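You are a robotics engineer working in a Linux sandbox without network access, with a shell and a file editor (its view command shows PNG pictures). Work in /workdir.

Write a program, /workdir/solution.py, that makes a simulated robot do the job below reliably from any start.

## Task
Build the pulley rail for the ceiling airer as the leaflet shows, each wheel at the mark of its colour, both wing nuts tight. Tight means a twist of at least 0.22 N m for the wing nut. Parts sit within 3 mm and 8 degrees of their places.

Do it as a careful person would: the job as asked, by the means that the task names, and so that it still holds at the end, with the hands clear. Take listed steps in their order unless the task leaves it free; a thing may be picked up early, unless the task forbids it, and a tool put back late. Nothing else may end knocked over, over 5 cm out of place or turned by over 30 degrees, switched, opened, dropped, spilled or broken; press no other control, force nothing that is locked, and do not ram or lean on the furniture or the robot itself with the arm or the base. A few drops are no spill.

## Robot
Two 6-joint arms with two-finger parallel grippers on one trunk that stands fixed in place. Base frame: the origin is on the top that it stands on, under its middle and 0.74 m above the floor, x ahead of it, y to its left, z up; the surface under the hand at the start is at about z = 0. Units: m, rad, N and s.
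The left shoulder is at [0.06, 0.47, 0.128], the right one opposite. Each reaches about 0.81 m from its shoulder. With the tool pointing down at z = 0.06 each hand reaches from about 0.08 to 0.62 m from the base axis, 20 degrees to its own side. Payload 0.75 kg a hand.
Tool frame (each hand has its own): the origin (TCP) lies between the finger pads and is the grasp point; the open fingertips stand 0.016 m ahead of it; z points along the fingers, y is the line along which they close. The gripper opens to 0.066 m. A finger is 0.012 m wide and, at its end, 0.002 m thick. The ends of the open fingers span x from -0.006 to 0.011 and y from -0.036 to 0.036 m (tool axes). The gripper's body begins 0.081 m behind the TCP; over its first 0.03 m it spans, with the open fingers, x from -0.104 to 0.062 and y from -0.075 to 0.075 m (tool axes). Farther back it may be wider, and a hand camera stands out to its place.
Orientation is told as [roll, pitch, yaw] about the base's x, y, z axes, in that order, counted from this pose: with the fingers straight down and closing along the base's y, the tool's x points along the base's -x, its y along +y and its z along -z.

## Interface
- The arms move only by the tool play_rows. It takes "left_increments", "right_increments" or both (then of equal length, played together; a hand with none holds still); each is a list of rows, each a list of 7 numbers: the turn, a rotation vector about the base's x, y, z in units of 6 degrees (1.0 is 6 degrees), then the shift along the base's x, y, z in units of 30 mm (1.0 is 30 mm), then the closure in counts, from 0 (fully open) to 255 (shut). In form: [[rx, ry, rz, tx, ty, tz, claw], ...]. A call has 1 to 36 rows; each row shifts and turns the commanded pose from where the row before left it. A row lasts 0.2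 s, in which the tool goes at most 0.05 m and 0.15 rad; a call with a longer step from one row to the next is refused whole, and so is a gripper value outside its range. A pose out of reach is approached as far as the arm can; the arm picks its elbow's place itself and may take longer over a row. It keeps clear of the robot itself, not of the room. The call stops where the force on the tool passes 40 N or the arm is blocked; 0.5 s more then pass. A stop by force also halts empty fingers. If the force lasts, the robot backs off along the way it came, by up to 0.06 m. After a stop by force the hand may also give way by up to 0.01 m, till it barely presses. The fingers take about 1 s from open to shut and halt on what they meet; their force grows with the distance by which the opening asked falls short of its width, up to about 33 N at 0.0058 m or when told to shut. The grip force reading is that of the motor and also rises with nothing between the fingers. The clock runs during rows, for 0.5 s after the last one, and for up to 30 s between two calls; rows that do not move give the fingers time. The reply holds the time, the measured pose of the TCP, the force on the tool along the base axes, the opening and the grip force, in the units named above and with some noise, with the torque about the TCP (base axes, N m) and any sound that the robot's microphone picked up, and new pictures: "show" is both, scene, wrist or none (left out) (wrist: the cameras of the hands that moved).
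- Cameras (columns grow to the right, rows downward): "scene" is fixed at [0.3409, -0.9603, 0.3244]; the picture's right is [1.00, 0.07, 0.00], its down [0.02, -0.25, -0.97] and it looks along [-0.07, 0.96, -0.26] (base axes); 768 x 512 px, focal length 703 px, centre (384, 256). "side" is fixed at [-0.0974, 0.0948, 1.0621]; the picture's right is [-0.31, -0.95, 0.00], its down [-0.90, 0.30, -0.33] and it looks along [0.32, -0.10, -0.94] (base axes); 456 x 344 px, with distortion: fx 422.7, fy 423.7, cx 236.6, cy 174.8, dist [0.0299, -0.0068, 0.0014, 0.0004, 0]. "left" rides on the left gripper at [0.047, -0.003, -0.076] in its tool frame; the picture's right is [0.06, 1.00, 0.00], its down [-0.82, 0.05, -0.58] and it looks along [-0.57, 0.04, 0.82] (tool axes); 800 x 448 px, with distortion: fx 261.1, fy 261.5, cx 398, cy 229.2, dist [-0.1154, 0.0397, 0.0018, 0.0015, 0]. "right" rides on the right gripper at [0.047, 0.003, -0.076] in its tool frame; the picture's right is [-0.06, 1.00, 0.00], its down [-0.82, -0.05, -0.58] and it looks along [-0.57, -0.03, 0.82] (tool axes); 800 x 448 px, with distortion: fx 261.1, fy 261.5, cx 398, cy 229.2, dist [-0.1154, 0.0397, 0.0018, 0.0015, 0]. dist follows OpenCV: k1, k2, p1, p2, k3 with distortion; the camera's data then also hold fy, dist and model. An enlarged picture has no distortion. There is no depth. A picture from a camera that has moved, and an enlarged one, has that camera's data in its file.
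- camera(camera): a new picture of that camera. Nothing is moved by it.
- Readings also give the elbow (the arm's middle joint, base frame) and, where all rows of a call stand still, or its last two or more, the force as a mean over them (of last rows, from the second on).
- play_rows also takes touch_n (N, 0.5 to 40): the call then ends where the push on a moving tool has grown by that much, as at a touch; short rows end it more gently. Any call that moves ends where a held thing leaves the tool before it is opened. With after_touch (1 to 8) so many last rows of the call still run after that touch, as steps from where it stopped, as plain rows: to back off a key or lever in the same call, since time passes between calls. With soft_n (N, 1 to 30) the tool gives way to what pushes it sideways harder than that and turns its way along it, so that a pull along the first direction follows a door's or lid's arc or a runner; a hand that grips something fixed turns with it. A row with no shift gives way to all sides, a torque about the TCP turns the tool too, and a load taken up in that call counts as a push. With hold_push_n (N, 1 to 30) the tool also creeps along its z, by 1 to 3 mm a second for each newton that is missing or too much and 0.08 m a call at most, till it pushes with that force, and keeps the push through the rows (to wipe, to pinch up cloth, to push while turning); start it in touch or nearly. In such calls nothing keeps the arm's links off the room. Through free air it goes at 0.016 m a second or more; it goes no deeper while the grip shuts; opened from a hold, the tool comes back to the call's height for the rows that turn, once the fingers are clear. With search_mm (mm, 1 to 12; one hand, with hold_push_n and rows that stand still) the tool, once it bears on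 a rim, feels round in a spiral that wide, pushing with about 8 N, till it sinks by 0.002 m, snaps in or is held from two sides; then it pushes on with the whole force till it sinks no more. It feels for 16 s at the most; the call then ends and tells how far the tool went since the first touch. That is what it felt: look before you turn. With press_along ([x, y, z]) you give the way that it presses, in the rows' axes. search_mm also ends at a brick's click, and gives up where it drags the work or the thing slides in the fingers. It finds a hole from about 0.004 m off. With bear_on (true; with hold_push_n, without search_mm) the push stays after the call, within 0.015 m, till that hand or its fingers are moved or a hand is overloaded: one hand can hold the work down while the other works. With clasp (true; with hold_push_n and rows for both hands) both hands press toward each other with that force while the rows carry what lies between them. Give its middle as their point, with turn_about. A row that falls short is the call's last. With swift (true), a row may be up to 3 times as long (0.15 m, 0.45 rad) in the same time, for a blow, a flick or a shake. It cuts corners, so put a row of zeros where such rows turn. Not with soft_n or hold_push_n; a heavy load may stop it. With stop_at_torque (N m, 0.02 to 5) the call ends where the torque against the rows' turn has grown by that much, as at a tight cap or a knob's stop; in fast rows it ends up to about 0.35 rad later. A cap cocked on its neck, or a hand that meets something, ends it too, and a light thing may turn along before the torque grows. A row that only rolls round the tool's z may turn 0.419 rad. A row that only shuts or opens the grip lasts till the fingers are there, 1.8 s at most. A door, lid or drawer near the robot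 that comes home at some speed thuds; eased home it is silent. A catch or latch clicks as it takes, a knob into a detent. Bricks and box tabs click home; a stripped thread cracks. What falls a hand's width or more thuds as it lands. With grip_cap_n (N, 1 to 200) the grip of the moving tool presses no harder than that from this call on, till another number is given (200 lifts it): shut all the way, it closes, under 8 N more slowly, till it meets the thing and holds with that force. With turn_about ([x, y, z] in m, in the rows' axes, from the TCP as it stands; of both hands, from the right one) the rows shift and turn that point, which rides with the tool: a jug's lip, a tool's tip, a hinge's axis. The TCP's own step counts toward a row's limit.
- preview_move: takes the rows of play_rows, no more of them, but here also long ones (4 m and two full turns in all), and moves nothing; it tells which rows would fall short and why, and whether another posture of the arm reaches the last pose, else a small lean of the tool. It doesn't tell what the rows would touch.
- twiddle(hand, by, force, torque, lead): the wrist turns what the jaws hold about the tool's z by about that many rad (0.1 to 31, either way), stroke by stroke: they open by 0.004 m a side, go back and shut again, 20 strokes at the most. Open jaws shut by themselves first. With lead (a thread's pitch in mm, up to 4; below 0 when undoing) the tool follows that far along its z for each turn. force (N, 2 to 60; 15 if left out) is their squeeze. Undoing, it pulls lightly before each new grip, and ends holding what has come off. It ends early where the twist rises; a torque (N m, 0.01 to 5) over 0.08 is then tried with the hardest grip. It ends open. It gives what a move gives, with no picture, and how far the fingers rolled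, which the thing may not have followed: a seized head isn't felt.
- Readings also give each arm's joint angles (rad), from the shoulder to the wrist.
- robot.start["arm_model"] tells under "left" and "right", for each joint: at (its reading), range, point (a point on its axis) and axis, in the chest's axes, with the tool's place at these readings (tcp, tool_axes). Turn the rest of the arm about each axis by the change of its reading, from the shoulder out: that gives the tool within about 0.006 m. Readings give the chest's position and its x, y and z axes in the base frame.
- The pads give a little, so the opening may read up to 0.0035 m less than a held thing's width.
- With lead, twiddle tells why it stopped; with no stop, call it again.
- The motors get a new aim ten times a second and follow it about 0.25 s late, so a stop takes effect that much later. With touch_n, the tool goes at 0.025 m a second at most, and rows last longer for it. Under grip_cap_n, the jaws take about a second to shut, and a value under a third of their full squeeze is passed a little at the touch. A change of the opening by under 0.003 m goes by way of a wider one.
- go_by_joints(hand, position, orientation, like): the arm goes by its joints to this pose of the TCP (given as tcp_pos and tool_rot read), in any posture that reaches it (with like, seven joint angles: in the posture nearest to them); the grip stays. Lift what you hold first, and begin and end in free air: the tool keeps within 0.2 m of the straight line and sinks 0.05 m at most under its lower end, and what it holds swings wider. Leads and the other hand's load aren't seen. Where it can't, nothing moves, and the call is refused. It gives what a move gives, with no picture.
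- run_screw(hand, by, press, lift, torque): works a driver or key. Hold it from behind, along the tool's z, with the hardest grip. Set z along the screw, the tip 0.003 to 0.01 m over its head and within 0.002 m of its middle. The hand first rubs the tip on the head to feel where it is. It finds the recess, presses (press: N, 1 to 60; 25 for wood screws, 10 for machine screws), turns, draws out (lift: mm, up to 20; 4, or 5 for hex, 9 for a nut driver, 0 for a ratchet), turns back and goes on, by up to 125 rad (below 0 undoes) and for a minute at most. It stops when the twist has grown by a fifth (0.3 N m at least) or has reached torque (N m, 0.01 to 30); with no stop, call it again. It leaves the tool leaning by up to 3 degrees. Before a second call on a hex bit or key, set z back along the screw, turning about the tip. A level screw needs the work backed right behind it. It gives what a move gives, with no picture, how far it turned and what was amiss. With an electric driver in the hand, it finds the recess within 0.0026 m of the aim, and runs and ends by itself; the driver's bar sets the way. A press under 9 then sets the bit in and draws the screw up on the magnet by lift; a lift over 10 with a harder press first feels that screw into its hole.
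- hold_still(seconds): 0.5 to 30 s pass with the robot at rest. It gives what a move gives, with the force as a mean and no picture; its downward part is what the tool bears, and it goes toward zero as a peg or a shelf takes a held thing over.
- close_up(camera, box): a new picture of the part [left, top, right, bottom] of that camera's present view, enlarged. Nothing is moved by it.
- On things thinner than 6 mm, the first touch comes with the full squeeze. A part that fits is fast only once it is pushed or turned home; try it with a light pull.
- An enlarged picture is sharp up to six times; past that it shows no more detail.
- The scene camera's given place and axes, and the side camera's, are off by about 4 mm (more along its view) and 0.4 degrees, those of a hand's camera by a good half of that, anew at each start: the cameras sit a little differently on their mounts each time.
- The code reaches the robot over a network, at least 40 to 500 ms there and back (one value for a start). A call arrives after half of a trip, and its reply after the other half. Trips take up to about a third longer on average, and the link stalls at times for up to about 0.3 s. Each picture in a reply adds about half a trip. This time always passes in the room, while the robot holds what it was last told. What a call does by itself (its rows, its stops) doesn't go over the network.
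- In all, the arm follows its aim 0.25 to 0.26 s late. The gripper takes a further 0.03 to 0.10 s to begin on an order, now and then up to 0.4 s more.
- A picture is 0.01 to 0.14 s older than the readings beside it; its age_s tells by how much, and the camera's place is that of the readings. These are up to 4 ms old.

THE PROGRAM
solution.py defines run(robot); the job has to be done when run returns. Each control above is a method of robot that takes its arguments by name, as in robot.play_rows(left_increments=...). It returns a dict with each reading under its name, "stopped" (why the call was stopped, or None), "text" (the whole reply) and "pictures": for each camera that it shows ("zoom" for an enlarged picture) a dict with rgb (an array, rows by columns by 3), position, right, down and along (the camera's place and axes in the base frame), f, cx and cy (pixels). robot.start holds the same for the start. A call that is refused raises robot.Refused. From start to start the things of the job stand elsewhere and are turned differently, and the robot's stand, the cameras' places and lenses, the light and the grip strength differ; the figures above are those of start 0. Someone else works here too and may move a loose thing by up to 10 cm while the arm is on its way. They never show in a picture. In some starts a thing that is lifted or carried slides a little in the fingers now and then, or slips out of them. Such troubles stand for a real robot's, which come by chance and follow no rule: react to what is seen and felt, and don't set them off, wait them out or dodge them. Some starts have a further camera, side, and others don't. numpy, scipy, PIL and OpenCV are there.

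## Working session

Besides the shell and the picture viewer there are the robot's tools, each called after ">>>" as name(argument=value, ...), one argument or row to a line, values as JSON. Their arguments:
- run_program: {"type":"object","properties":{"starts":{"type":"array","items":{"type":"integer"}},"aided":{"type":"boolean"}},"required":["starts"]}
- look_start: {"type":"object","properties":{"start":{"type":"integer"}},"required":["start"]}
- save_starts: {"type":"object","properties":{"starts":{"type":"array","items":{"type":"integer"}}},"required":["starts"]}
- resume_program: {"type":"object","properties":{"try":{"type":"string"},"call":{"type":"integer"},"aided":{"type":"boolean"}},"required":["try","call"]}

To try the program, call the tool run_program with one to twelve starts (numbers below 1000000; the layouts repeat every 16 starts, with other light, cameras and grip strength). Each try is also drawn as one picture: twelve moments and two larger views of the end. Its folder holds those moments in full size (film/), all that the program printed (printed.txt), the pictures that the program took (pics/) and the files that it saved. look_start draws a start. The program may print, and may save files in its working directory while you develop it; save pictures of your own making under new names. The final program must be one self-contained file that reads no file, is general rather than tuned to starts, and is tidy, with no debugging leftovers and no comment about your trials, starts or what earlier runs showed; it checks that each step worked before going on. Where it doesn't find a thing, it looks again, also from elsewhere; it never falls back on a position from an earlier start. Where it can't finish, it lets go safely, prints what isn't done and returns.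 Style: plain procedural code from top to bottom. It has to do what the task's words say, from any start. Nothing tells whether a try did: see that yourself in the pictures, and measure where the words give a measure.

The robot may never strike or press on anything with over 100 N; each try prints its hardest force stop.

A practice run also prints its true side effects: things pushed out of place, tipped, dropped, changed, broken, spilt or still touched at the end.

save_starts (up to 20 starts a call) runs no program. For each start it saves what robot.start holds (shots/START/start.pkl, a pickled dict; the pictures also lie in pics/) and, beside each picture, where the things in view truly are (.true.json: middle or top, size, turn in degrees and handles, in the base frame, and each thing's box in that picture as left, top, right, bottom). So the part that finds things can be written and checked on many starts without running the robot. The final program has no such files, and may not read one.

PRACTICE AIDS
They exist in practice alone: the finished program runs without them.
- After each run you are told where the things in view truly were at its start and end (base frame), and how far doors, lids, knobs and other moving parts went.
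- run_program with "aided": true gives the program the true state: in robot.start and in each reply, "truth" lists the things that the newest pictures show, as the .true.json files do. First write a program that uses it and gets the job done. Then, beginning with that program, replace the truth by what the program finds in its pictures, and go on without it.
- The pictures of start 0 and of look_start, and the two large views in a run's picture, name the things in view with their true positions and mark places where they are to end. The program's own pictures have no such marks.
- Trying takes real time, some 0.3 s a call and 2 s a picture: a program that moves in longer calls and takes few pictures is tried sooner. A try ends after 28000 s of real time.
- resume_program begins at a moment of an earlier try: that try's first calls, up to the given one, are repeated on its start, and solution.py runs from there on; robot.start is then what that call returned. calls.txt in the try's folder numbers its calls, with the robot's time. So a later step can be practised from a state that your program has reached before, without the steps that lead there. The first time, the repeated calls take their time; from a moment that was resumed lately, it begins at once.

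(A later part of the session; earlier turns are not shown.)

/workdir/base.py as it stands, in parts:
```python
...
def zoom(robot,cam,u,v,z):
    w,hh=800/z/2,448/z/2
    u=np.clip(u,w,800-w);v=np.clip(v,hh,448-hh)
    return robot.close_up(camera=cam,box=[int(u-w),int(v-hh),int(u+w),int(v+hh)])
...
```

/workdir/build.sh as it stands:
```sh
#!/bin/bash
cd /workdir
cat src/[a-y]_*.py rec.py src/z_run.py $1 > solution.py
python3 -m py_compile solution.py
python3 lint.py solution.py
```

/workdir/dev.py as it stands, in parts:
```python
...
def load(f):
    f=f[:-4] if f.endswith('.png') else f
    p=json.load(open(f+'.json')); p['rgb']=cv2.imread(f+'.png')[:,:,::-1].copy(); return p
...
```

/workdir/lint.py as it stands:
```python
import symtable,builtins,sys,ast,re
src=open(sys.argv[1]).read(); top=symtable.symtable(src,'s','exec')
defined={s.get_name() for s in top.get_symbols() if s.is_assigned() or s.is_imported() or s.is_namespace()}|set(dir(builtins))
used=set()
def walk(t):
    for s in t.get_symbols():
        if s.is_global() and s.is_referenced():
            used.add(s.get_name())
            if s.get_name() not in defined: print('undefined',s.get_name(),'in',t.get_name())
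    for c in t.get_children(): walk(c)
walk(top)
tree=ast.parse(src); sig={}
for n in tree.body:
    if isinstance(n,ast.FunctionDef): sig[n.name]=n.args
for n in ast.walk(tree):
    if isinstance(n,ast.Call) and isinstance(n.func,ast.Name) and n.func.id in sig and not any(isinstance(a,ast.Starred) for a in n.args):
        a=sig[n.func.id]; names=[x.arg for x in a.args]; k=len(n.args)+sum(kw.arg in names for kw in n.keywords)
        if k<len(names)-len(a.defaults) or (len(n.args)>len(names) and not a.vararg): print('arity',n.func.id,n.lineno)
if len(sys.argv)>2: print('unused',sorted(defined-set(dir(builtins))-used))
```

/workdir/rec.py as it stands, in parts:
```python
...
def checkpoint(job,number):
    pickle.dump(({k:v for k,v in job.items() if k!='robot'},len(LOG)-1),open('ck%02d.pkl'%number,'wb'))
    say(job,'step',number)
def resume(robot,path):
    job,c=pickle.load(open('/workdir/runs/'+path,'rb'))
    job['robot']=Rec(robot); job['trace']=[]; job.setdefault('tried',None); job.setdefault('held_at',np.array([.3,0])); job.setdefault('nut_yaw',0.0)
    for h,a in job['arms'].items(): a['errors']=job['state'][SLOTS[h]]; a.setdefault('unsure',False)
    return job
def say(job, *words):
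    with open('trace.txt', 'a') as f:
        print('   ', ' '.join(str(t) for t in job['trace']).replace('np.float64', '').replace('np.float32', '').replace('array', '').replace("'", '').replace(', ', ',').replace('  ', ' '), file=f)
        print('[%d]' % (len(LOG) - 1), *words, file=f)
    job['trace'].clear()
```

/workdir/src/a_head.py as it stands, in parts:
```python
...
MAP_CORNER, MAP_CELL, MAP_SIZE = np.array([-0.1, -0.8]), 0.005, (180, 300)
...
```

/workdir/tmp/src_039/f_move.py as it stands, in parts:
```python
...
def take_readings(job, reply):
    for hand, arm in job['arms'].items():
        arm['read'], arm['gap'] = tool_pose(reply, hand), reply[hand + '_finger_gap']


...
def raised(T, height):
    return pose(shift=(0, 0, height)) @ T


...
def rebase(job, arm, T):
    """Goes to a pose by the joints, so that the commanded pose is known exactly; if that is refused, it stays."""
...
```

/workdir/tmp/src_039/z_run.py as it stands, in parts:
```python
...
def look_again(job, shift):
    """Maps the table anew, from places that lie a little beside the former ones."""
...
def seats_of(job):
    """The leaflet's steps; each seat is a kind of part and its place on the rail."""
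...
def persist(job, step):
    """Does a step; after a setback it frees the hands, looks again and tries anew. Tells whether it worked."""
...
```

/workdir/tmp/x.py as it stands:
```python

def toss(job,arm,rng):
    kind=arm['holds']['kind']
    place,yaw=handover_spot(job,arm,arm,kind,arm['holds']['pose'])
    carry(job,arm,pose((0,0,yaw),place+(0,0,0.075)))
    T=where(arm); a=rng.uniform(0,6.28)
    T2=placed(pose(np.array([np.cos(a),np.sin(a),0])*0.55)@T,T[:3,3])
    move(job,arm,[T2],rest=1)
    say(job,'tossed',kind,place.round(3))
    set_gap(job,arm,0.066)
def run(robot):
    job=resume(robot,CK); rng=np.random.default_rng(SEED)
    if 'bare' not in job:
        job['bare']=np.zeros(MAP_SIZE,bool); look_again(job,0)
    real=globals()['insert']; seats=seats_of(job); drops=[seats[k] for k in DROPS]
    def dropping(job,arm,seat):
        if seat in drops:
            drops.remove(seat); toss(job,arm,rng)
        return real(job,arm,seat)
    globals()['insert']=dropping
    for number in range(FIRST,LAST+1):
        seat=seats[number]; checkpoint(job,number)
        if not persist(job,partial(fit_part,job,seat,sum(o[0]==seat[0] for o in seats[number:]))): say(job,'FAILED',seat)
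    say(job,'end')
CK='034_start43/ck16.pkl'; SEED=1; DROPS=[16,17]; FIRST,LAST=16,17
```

```bash
cd /workdir; ls runs/039_start50 runs/039_start50/film; ls runs/039_start50/pics | tail -5; tail -12 runs/039_start50/calls.txt | cut -c1-260; cat runs/039_start50/printed.txt | cut -c1-300
```

```text
runs/039_start50:
calls.txt
film
film.png
pics
printed.txt
solution.py

runs/039_start50/film:
00_0s.png
01_43s.png
02_106s.png
03_150s.png
04_212s.png
05_330s.png
06_455s.png
07_692s.png
08_819s.png
09_967s.png
10_1204s.png
11_1397s.png
728_zoom.png
736_zoom.json
736_zoom.png
760_zoom.json
760_zoom.png
690 1381.1 s play_rows
691 1382.8 s play_rows
692 1384.3 s play_rows
693 1385.9 s play_rows
694 1387.5 s play_rows
695 1389.1 s play_rows
696 1390.3 s play_rows
697 1391.6 s play_rows
698 1392.4 s go_by_joints
699 1394.2 s play_rows
700 1394.2 s close_up
701 1397.0 s play_rows
The rail is built and both wing nuts are tight.
```

View /workdir/runs/039_start50/film.png

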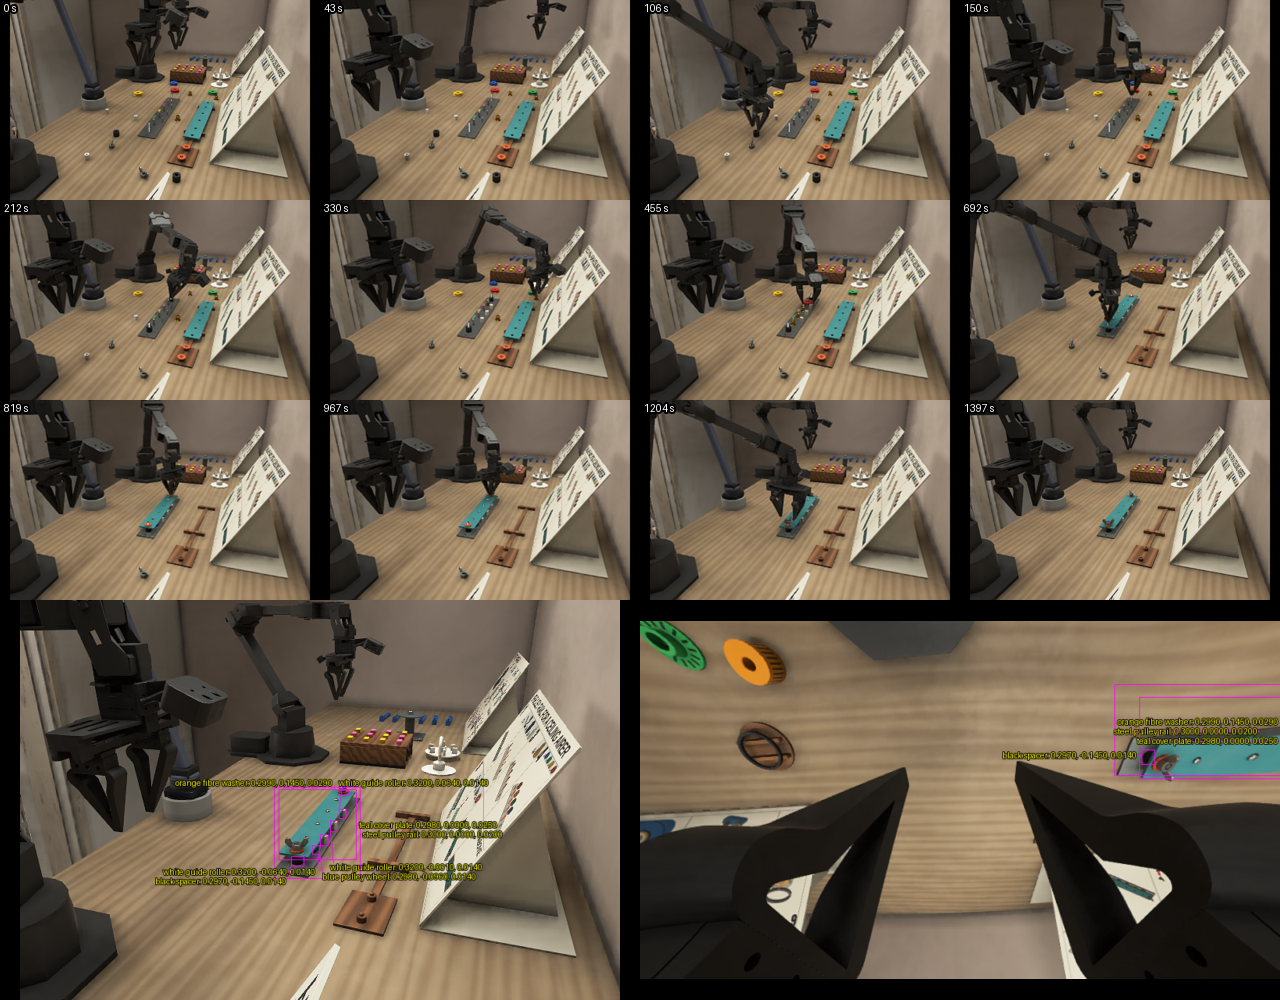

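```bash
cd /workdir; cat > ver.py <<'EOF'
import cv2,glob,os,sys,numpy as np,json
def num(f): return int(os.path.basename(f).split('_')[0])
W=[];N=[];E=[]
for d in sorted(glob.glob('runs/%s_*'%sys.argv[1])):
    fs=sorted(glob.glob(d+'/pics/*zoom.png'),key=num); best=(0,None); nuts=[]
    for f in fs:
        im=cv2.imread(f); h=cv2.cvtColor(cv2.resize(im,(200,112)),cv2.COLOR_BGR2HSV).astype(int); s=(h[...,1]>130)&(h[...,2]>70); H=h[...,0]
        c=[(s&((H<5)|(H>172))).sum(),(s&(H>21)&(H<35)).sum(),(s&(H>50)&(H<80)).sum(),(s&(H>102)&(H<125)).sum()]
        teal=((h[...,1]>60)&(H>82)&(H<100)).mean()
        sc=np.prod(np.minimum(c,400)+1.)*(teal<0.2)
        if sc>=best[0]: best=(sc,im)
        j=json.load(open(f[:-4]+'.json'))
        if teal>0.3 and j['f']>700: nuts.append((j['position'][1],im))
    def lab(im,size):
        im=cv2.resize(im,size,interpolation=cv2.INTER_AREA); cv2.putText(im,d.split('start')[1],(4,18),0,0.6,(0,255,255),2); return im
    W.append(lab(best[1],(480,269)))
    last=nuts[-1]; other=[n for n in nuts if abs(n[0]-last[0])>0.12][-1]
    N+= [lab(n[1][:,176:624],(240,240)) for n in (other,last)]
    e=cv2.imread(sorted(glob.glob(d+'/film/*.png'))[-1]); E.append(lab(e,(480,320)))
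def grid(L,n):
    L=L+[L[0]*0]*(-len(L)%n); return np.vstack([np.hstack(L[i:i+n]) for i in range(0,len(L),n)])
cv2.imwrite('tmp/w.png',grid(W,4)); cv2.imwrite('tmp/n.png',grid(N,8)); cv2.imwrite('tmp/e.png',grid(E,4))
EOF
python3 ver.py 039
```

```text
(no output)
```

View /workdir/tmp/w.png

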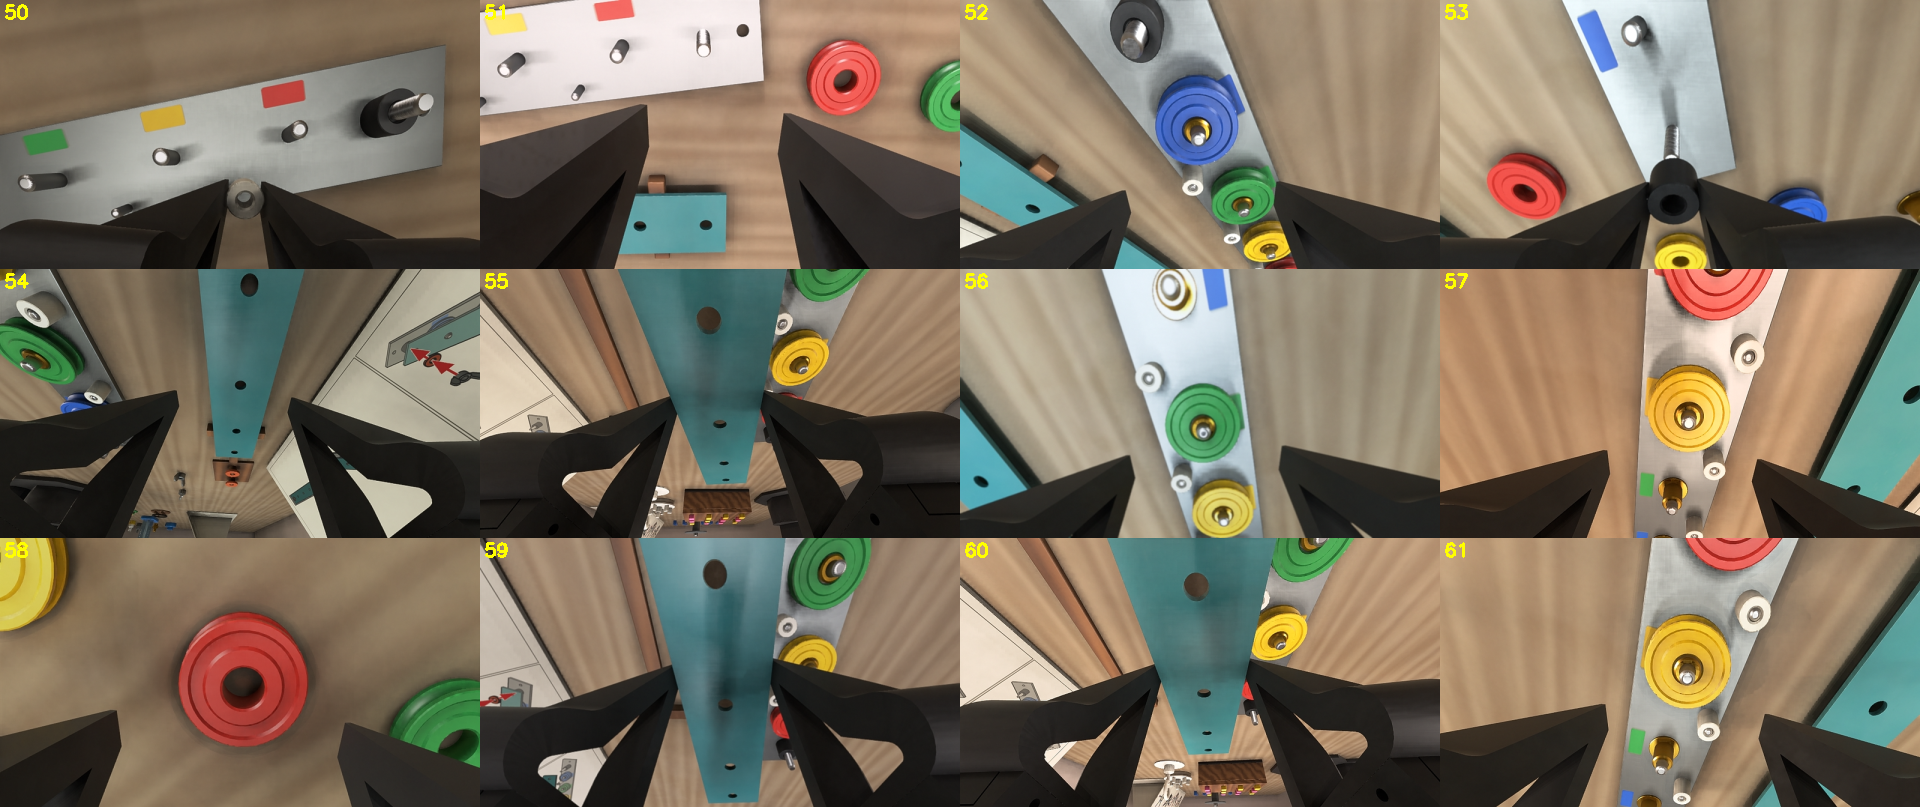

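View /workdir/tmp/n.png

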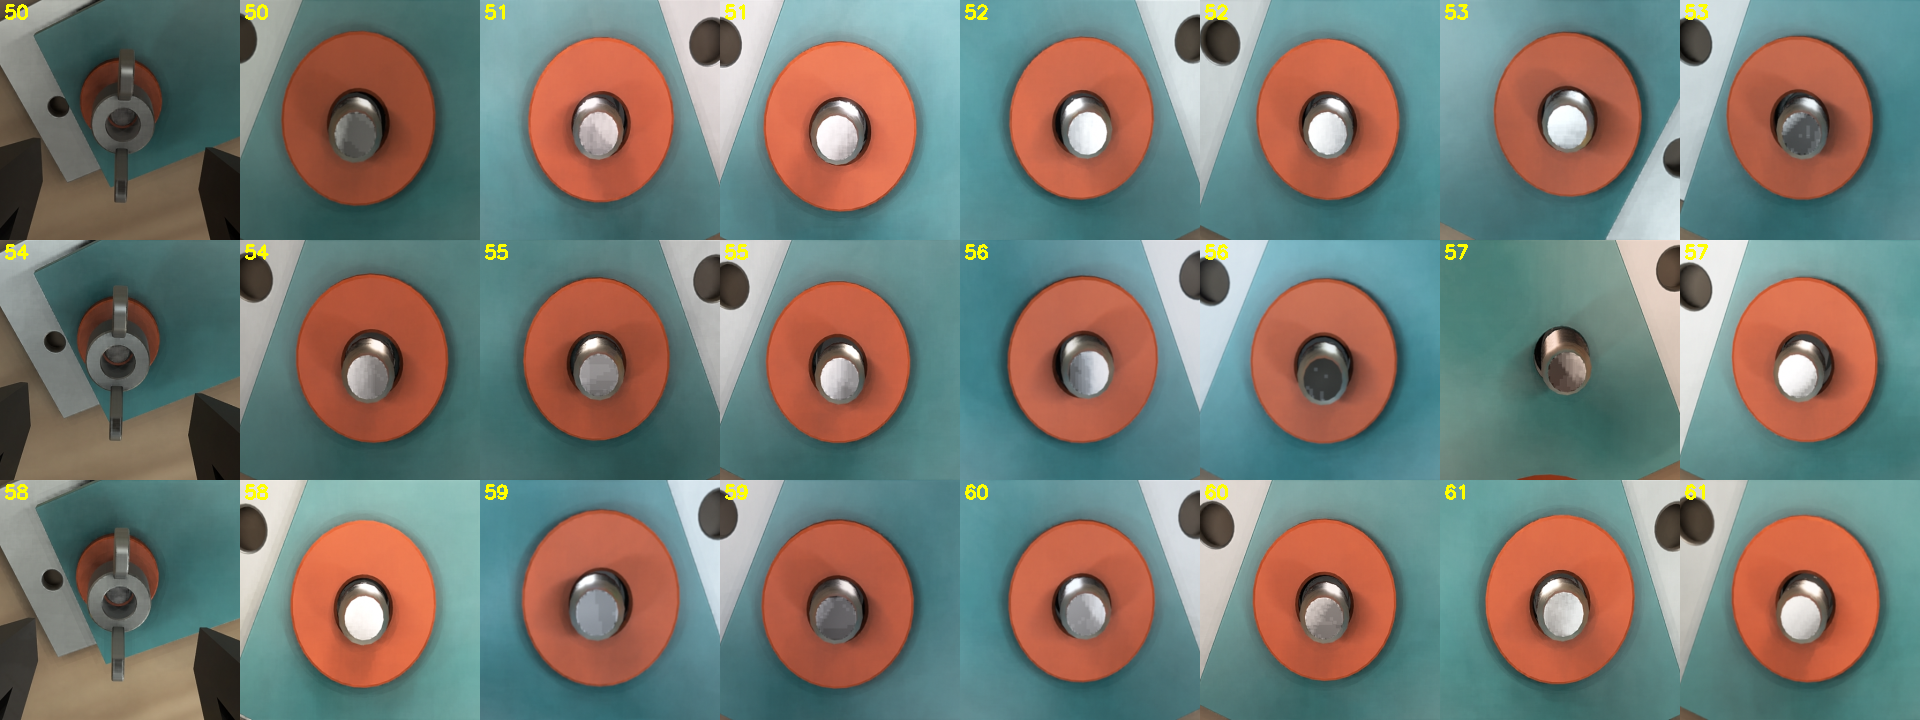

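View /workdir/tmp/e.png

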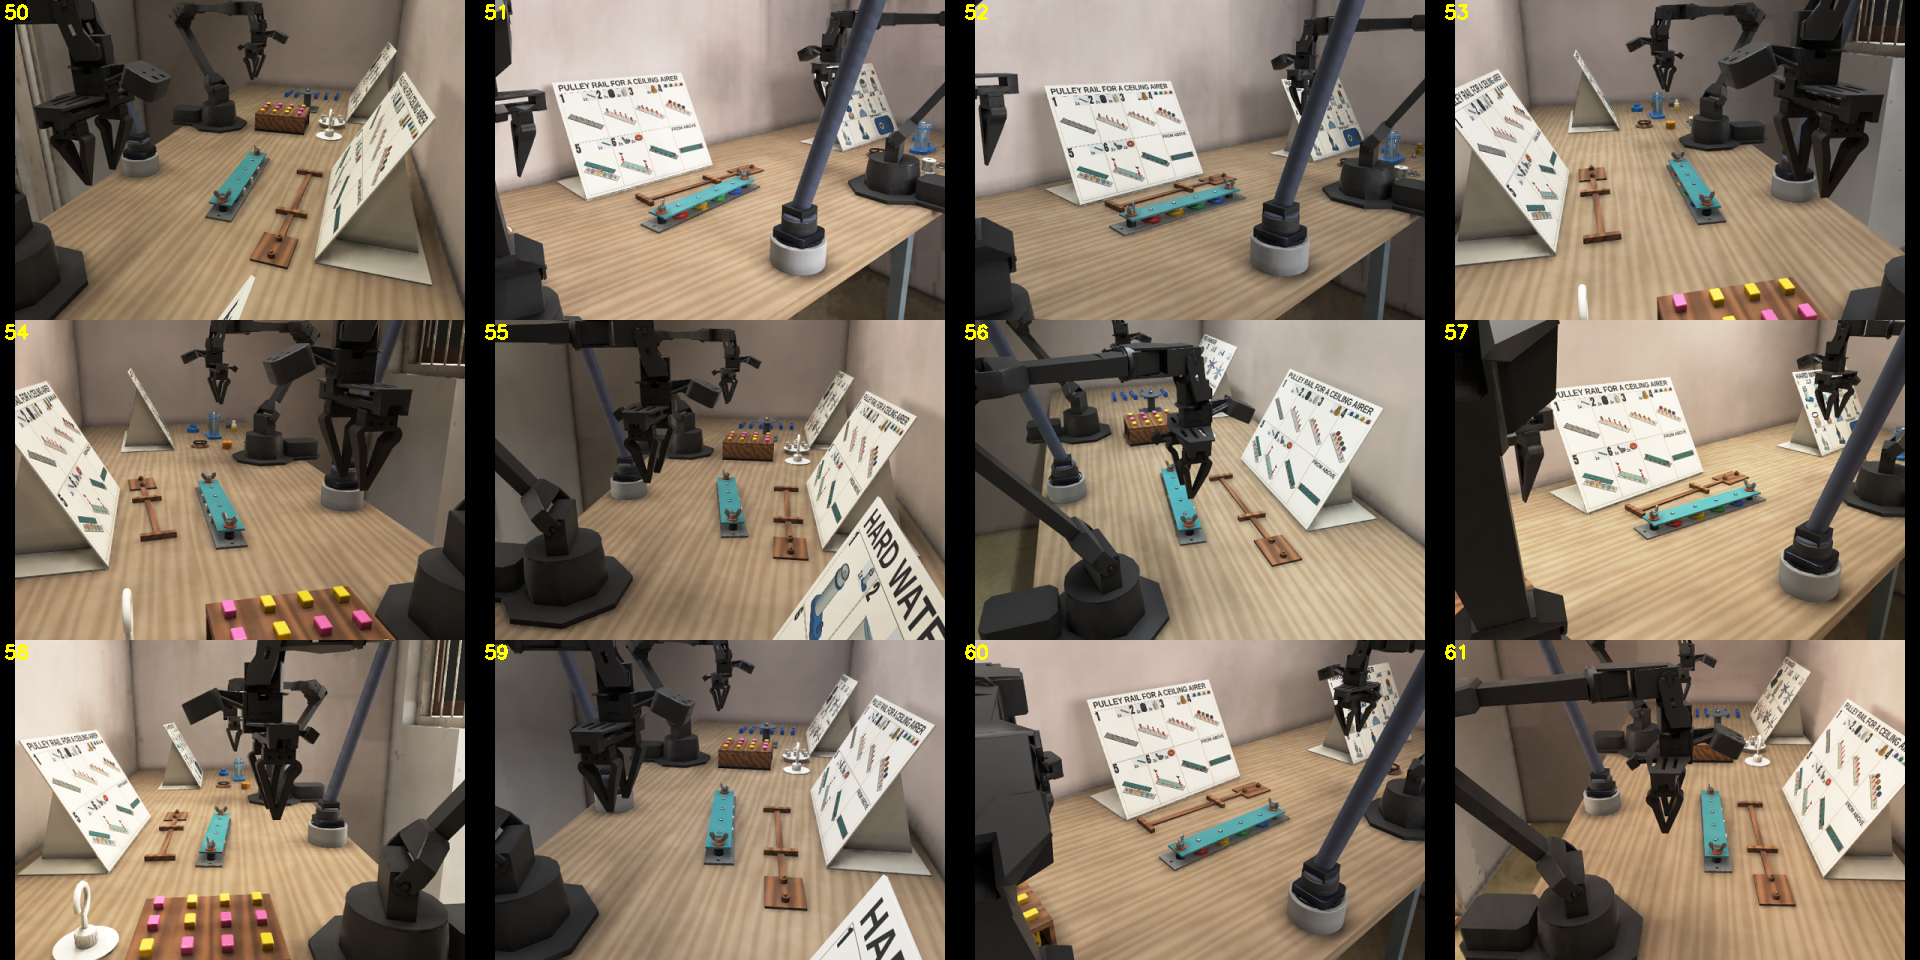

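```bash
cd /workdir; sed -i "s/if teal>0.3 and j\['f'\]>700/if teal>0.08 and j['f']>700/" ver.py; python3 ver.py 039; ls runs/039_start50/pics | grep png | sort -n | tr '\n' ' ' | cut -c1-2500; grep -n "" runs/033_start37/trace.txt | tail -32 | cut -c1-260
```

```text
000_left.png 000_right.png 000_scene.png 000_side.png 006_zoom.png 008_left.png 009_left.png 011_left.png 012_left.png 014_left.png 015_left.png 017_left.png 018_left.png 019_left.png 021_left.png 022_left.png 023_left.png 025_left.png 030_zoom.png 032_right.png 033_right.png 035_right.png 036_right.png 038_right.png 039_right.png 041_right.png 042_right.png 043_right.png 045_right.png 046_right.png 047_right.png 049_right.png 053_zoom.png 062_zoom.png 075_zoom.png 083_zoom.png 084_zoom.png 092_zoom.png 097_zoom.png 109_zoom.png 110_zoom.png 119_zoom.png 124_zoom.png 132_zoom.png 133_zoom.png 143_zoom.png 147_zoom.png 158_zoom.png 159_zoom.png 172_zoom.png 175_zoom.png 183_zoom.png 184_zoom.png 193_zoom.png 198_zoom.png 206_zoom.png 207_zoom.png 214_zoom.png 217_zoom.png 225_zoom.png 226_zoom.png 235_zoom.png 238_zoom.png 248_zoom.png 249_zoom.png 257_zoom.png 262_zoom.png 269_zoom.png 270_zoom.png 284_zoom.png 289_zoom.png 296_zoom.png 297_zoom.png 307_zoom.png 310_zoom.png 319_zoom.png 320_zoom.png 334_zoom.png 337_zoom.png 345_zoom.png 346_zoom.png 354_zoom.png 358_zoom.png 367_zoom.png 368_zoom.png 377_zoom.png 381_zoom.png 390_zoom.png 391_zoom.png 400_zoom.png 403_zoom.png 410_zoom.png 421_zoom.png 428_zoom.png 429_zoom.png 430_zoom.png 444_zoom.png 448_zoom.png 450_zoom.png 458_zoom.png 459_zoom.png 460_zoom.png 469_zoom.png 472_zoom.png 475_zoom.png 482_zoom.png 493_zoom.png 503_zoom.png 504_zoom.png 505_zoom.png 514_zoom.png 515_zoom.png 517_zoom.png 524_zoom.png 532_zoom.png 539_zoom.png 547_zoom.png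 554_zoom.png 562_zoom.png 569_zoom.png 576_zoom.png 584_zoom.png 591_zoom.png 599_zoom.png 624_zoom.png 628_zoom.png 631_zoom.png 640_zoom.png 641_zoom.png 642_zoom.png 650_zoom.png 651_zoom.png 653_zoom.png 655_zoom.png 663_zoom.png 670_zoom.png 677_zoom.png 685_zoom.png 692_zoom.png 699_zoom.png 706_zoom.png 714_zoom.png 721_zoom.png 728_zoom.png 736_zoom.png 760_zoom.png 
73:    (see,(0.88),([-1.5,-1.2,-0.4]),([-0.2,-0.1])) 0.6/8/0.2 0.5/3/0.3 (at,([ 0.3,-0. , 0.5])) (gap,0.0226) (turn,-60) m0 (rail,((0.97),)) (held,(0.86),([ 0.1,-0.1,-0. , 0.1,-0.1, 0.2])) (stud,(0.6),([-0.3, 0. ])) 0.3/8/0.1 0.5/3/0.1 (z,([ 0.3,-0.7, 8.5])) (
74:[395] step 16
75:    
76:[396] nut [ 0.354 -0.362] right 0 66 1.05 over
77:    (see,(0.66),([ 1.8,-0.3, 1.8]),([-0.4, 0.3])) (see,(0.79),([-0.1,-0.1, 0.1]),([0.5,0.1])) 0.9/8/0.2 0.1/3/0.3 (at,([ 0.8,-0.5,-0.7])) (gap,0.0159) (held,(0.8),([ 0.8, 0.3,-0. ,-0.4, 0.2,-0.2])) 0.5/8/0.7 0.3/4/0.7 (down,(1.6)) 
78:[415] nut [0.145 0.04 ] left 0 270 0.02 
79:    (see,(0.8),([0.9,1.2,3.2]),([-0. ,-0.2])) 0.5/7/0.5 2.6/3/0.8 0.3/1/0.5 (at,([ 1. ,-2.3, 2.3])) (at,([ 0.8, 0.6,-0.8])) (gap,0.0157) (turn,-120) m0 (rail,((0.93),)) (held,(0.75),([-1.1,-0.1,-0.2,-0. ,-0.1,-1.2])) (stud,(0.45),([ 1. ,-0.1])) 1.8/8/0.3 1.
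80:[451] Setback: the nut is not on its seat
81:    m2167 m23 (p,True,[(0.78)]) (p,False,None) m5 (p,True,((0.78),)) (p,False,None) (p,False,None) (p,False,None) (p,False,None) (p,False,None) (p,False,None) m448904 m0 (p,True,[(0.9)]) (p,False,None) m0 (p,True,((0.94),)) m0 (p,True,((0.92),)) m1 (p,True,
82:[470] [('nut', array([0.176, 0.036]), 0.62), ('nut', array([ 0.428, -0.457]), 0.39), ('washer', array([ 0.719, -0.011]), 0.09)]
83:    
84:[472] nut [0.176 0.036] left 0 285 2.45 
85:    (see,(0.2),([-2.4,-0.6, 9.2]),([-0.1, 0.2]))
86:[474] Setback: the nut is not where it was
87:    m429207 m27 (p,True,[(0.76)]) (p,False,None) m6 (p,True,((0.79),)) (p,False,None) (p,False,None) (p,False,None) (p,False,None) (p,False,None) (p,False,None) m446297 m0 (p,True,[(0.91)]) (p,False,None) m0 (p,True,((0.94),)) m0 (p,True,((0.93),)) (p,False
88:[495] [('nut', array([0.176, 0.036]), 0.59), ('nut', array([ 0.427, -0.457]), 0.42), ('washer', array([ 0.465, -0.261]), 0.09)]
89:    
90:[497] nut [0.176 0.036] left 0 285 2.45 
91:    (see,(0.23),([-2.5,-0.7, 9.2]),([-0.6, 0.3]))
92:[499] Setback: the nut is not where it was
93:    m426293 m23 (p,True,[(0.78)]) (p,False,None) m5 (p,True,((0.81),)) (p,False,None) (p,False,None) (p,False,None) (p,False,None) (p,False,None) (p,False,None) m443282 m0 (p,True,[(0.92)]) (p,False,None) m0 (p,True,((0.94),)) m0 (p,True,((0.92),)) (p,False
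94:[520] [('nut', array([0.176, 0.036]), 0.58), ('nut', array([ 0.426, -0.457]), 0.39), ('washer', array([0.238, 0.542]), 0.07)]
95:    
96:[522] nut [0.176 0.036] left 0 285 2.45 
97:    (see,(0.25),([-1.8,-1.9,-7.1]),([ 0. ,-0.1]))
98:[524] Setback: the nut is not where it was
99:    m434161 m22 (p,True,[(0.79)]) (p,False,None) m5 (p,True,((0.81),)) (p,False,None) (p,False,None) (p,False,None) (p,False,None) (p,False,None) (p,False,None) m435600 m0 (p,True,[(0.9)]) (p,False,None) m0 (p,True,((0.93),)) m0 (p,True,((0.9),)) (p,False,N
100:[545] [('bush', array([0.26 , 0.539]), 0.08), ('nut', array([ 0.427, -0.458]), 0.47), ('nut', array([0.176, 0.036]), 0.59)]
101:    
102:[547] nut [0.176 0.036] left 0 285 2.45 
103:    (see,(0.25),([-1.2,-3.2,-9.7]),([0.1,0. ]))
104:[549] Setback: the nut is not where it was
```

View /workdir/tmp/n.png

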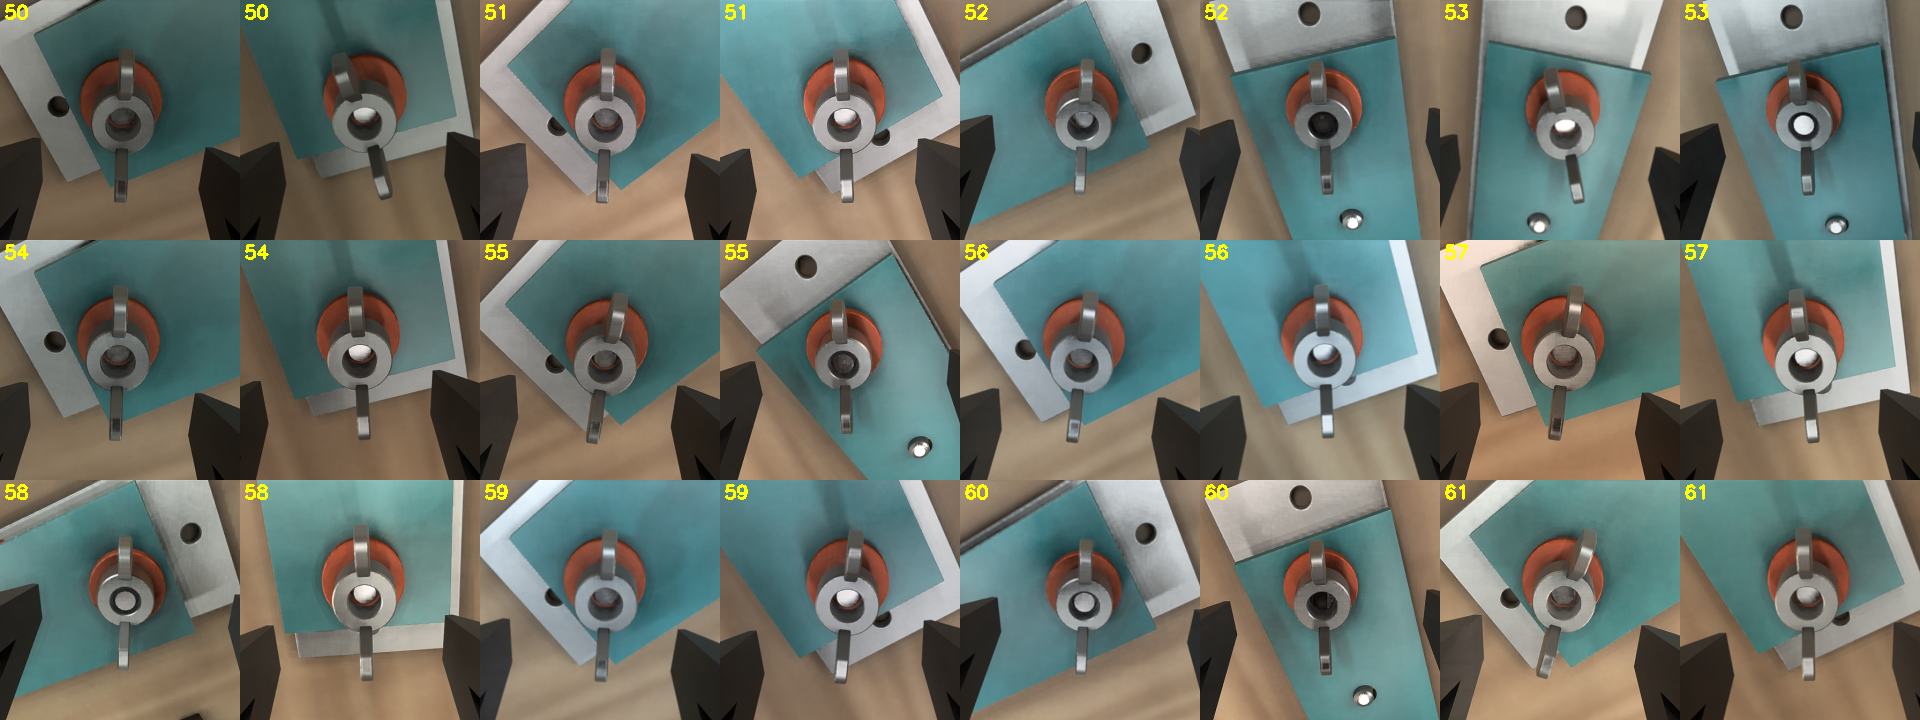

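```bash
cd /workdir; sed -i "s/if teal>0.08 and j\['f'\]>700/if ((h[...,1]>130)\&(H<12))[20:90,70:130].sum()>15 and j['f']>600/" ver.py; python3 ver.py 039
```

```text
(no output)
```

View /workdir/tmp/n.png

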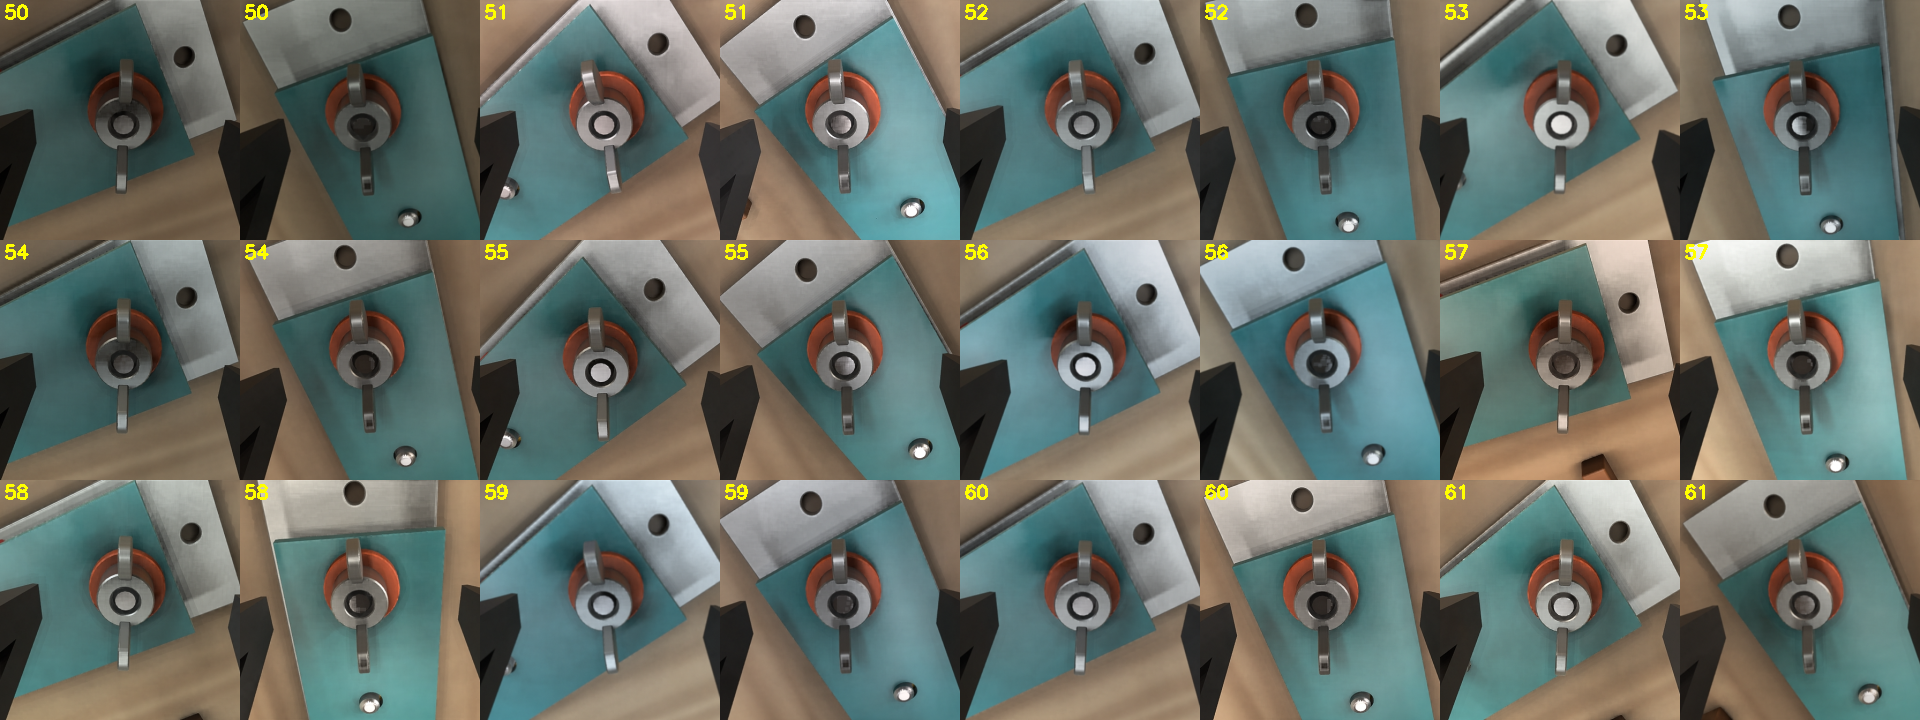

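```bash
cd /workdir; cat > x11.py <<'EOF'

def run(robot):
    job=resume(robot,CK); take_readings(job,robot.start)
    for arm in job['arms'].values():
        arm['aim']=arm['read']; arm['holds']=None; arm['claw']=0.0; rebase(job,arm,raised(arm['read'],0.03))
    job.setdefault('bare',np.zeros(MAP_SIZE,bool))
    look_again(job,0)
    seats=seats_of(job)
    if not FULL: globals()['tighten']=lambda job,seat:None
    for number in range(FIRST,LAST+1):
        seat=seats[number]; checkpoint(job,number)
        if not persist(job,partial(fit_part,job,seat,sum(o[0]==seat[0] for o in seats[number:]))): say(job,'FAILED',seat)
    say(job,'end')
EOF
(cat x11.py; echo "CK='033_start37/ck16.pkl'; FULL=False; FIRST,LAST=16,16") > tmp/x.py; ./build.sh tmp/x.py
```

```text
(no output)
```

>>> resume_program(
  try="033_start37",
  call=451,
)

```text
start 37: the program ran to its end; ended at 1414 s after 176 calls; force stops 0; side effects: none; picture: runs/040_start37/film.png
truly, at the start (base frame, m): steel pulley rail middle [0.234, -0.079, 0.02], turned 88.0 degrees; white guide roller middle [0.447, -0.402, 0.009], turned 148.0 degrees; white guide roller middle [0.056, -0.331, 0.009], turned -100.0 degrees; white guide roller middle [0.501, -0.354, 0.009], turned -117.0 degrees; brass bush middle [0.088, 0.176, 0.009], turned 174.0 degrees; red pulley wheel middle [0.344, 0.071, 0.007], turned -122.0 degrees; brass bush middle [0.446, 0.269, 0.009], turned -5.0 degrees; yellow pulley wheel middle [0.27, 0.169, 0.007], turned -92.0 degrees; brass bush middle [0.508, 0.251, 0.009], turned 61.0 degrees; green pulley wheel middle [0.365, 0.28, 0.007], turned 44.0 degrees; brass bush middle [0.369, 0.166, 0.009], turned 41.0 degrees; blue pulley wheel middle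 [0.177, 0.155, 0.007], turned -74.0 degrees; teal cover plate middle [0.458, 0.009, 0.014], turned -88.0 degrees; black spacer middle [0.337, -0.233, 0.009], turned 27.0 degrees; orange fibre washer middle [0.466, -0.209, 0.016], turned -88.0 degrees; black spacer middle [0.211, -0.329, 0.009], turned 38.0 degrees
truly, at the end (base frame, m): steel pulley rail middle [0.234, -0.073, 0.02], turned 88.0 degrees; white guide roller middle [0.212, -0.137, 0.014], turned -151.0 degrees; white guide roller middle [0.216, -0.009, 0.014], turned -115.0 degrees; white guide roller middle [0.214, -0.073, 0.014], turned -58.0 degrees; brass bush middle [0.235, -0.105, 0.014], turned -173.0 degrees; red pulley wheel middle [0.233, -0.169, 0.014], turned -108.0 degrees; yellow pulley wheel middle [0.235, -0.106, 0.014], turned -109.0 degrees; green pulley wheel middle [0.237, -0.041, 0.014], turned -15.0 degrees; brass bush middle [0.233, -0.169, 0.014], turned 9.0 degrees; blue pulley wheel middle [0.239, 0.023, 0.014], turned -75.0 degrees; teal cover plate middle [0.235, -0.073, 0.025], turned -92.0 degrees; black spacer middle [0.241, 0.071, 0.014], turned 59.0 degrees; orange fibre washer middle [0.24, 0.072, 0.029], turned -57.0 degrees; orange fibre washer middle [0.23, -0.218, 0.029], turned -119.0 degrees; wing nut middle [0.358, -0.165, 0.007], turned -108.0 degrees; wing nut middle [0.434, -0.458, 0.01], turned 12.0 degrees
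Setback: the lying nut is not where it was
Setback: the lying nut is not where it was
Setback: the lying nut is not where it was
Setback: the lying nut was not gripped
Setback: the lying nut slipped out of the fingers
```

```bash
cd /workdir; grep -v "^    m[0-9]* .*(p,\|patches\|^ *$" runs/040_start37/trace.txt | cut -c1-700
```

```text
[21] [('nut', array([0.176, 0.036]), 0.57), ('nut', array([ 0.427, -0.458]), 0.46)]
[21] step 16
[23] nut [0.176 0.036] left 0 286 2.45 
    (see,nut,(0.23),([-2.2, 0.4,13.6]),([ 0.1,-0.2])) (see,lying nut,(0.32),([-11.2, -3.7, -7.6]),([-0.4, 0.2])) (see,upturned nut,(0.51),([-6.2,-1.3, 2.7]),([1.5,0.6])) no no 
[29] upturned nut [0.17  0.035] right 0.1 14 4.81 
    (see,upturned nut,(0.8),([-0.7, 0. ,-1.1]),([1.4,0.2])) 0.2/7/0.4 0.6/1/0.3 (at,([-0.9, 0.5, 3. ])) (at,([-0. ,-1.2,-0.7])) (gap,0.0384) (held,(0.74),([ 1.2, 0.8, 0.6,-0.3, 0.1,-0.4])) 0.4/6/0.3 0.4/3/0.1 (down,(0.9)) 
[46] lying nut [ 0.325 -0.125] right 0.35 45 1.73 
    (see,lying nut,(0.44),([ 2. , 3.5,-6.9]),([-0. , 0.4])) (see,nut,(0.35),([ 2.8, 5.4,-4.5]),([-0.5,-0. ])) (see,upturned nut,(0.39),([-0.6, 2.1, 2.6]),([0.2,0.3]))
[48] Setback: the lying nut is not where it was
[70] [('nut', array([ 0.327, -0.121]), 0.13), ('nut', array([ 0.427, -0.457]), 0.46)]
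    (search,([ 0.327,-0.121])) (see,nut,(0.25),([ 5.3, 6.5,-5.8]),([-0.1, 0.2])) (see,lying nut,(0.49),([ -0.8, -0.7,-10.9]),([0.2,0.7])) (see,upturned nut,(0.44),([-1.4,-0.7,-4. ]),([ 0.2,-0.4])) 
[73] lying nut [ 0.326 -0.122] right 0.35 50 1.73 
    (see,lying nut,(0.43),([-1.6,-2.4,-1.7]),([0.1,0.6])) (see,nut,(0.24),([10.6,-7.4,-9.6]),([0.1,0.2])) (see,upturned nut,(0.37),([-1.2,-1.2, 2.2]),([0.2,0.1]))
[75] Setback: the lying nut is not where it was
[97] [('nut', array([ 0.327, -0.121]), 0.13), ('nut', array([ 0.427, -0.457]), 0.44)]
    (search,([ 0.327,-0.121])) (see,nut,(0.26),([ 4.4, 5.1,-0.7]),([-0.2, 0.1])) (see,lying nut,(0.49),([ -1.1, -1. ,-10. ]),([0.1,0.8])) (see,upturned nut,(0.44),([-1.3,-0.7,-4.5]),([ 0.1,-0.2])) 
[100] lying nut [ 0.326 -0.122] right 0.35 50 1.73 
    (see,lying nut,(0.45),([-1.3,-2.4,-1.9]),([-0.3, 0.5])) (see,nut,(0.23),([10.2,-8.1,-9.2]),([-0.1,-0.2])) (see,upturned nut,(0.39),([-0.2,-0.3, 0.3]),([ 0.3,-0.2])) (see,lying nut,(0.42),([ 2.6, 2. ,-3.8]),([-0.6, 0.4])) (see,nut,(0.31),([2.3,2.9,0.7]),([-0.4,-0.1])) (see,upturned nut,(0.39),([0.6,1.2,4.1]),([-0.2, 0. ]))
[104] Setback: the lying nut is not where it was
[126] [('nut', array([ 0.327, -0.121]), 0.13), ('nut', array([ 0.427, -0.458]), 0.45), ('bush', array([0.259, 0.54 ]), 0.09)]
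    (search,([ 0.327,-0.121])) (see,nut,(0.27),([3. ,3.2,1.9]),([-0.1, 0. ])) (see,lying nut,(0.48),([ -1.1, -1.2,-10.2]),([0.1,0.9])) (see,upturned nut,(0.45),([-1.3,-0.9,-4.6]),([0.5,0. ])) 
[129] lying nut [ 0.325 -0.122] right 0.35 50 1.73 
    (see,lying nut,(0.44),([-1.3,-2. ,-1.6]),([0.2,0.6])) (see,nut,(0.26),([ 11.1, -6.9,-10.6]),([ 0.2,-0. ])) (see,upturned nut,(0.39),([-0. ,-0.1, 0.3]),([ 0.4,-0.2])) 0.5/8/0.3 1.4/2/0.0 1.4/1/0.2 1.6/0/0.6 | 0.9/7/0.4 1.1/3/0.2 (at,([-0.1,-0.2, 0.8])) (gap,0.0001)
[142] Setback: the lying nut was not gripped
[162] [('nut', array([ 0.304, -0.147]), 0.14), ('bush', array([0.261, 0.538]), 0.07), ('nut', array([ 0.427, -0.458]), 0.5), ('bush', array([ 0.431, -0.205]), 0.1), ('washer', array([ 0.465, -0.263]), 0.12)]
    (search,([ 0.304,-0.147])) (see,nut,(0.29),([-2. ,-7.1,13.1]),([-0. , 0.3])) (see,lying nut,(0.53),([-2.7, 3. , 2.4]),([-0.2,-0.9])) (see,upturned nut,(0.29),([-1.5, 3.1, 0. ]),([-0.2,-0.4])) 
[165] lying nut [ 0.301 -0.144] right -0.35 117 2.02 
    (see,lying nut,(0.59),([-0. , 1.2,-4.1]),([0.3,0.2])) (see,nut,(0.27),([ 3.6,-6.6, 3.3]),([0.,0.])) (see,upturned nut,(0.39),([0.1,1.8,5.3]),([-0.3,-0.1])) (see,lying nut,(0.58),([-0.3, 0.1, 1.3]),([ 0.9,-0.9])) (see,nut,(0.24),([ 2.2,-6.8,-9.3]),([-0. ,-0.2])) (see,upturned nut,(0.34),([-0.2, 0.4, 1. ]),([ 0.7,-0.2])) 0.4/7/0.4 0.7/4/0.1 (at,([0.3,0.6,3.2])) (at,([0.1,0.5,3.2])) (at,([0.2,0.6,3.2])) (gap,0.0357)
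[176] Setback: the lying nut slipped out of the fingers
[176] FAILED ('nut', 0.145, 0.0, 0.031)
[176] end
```

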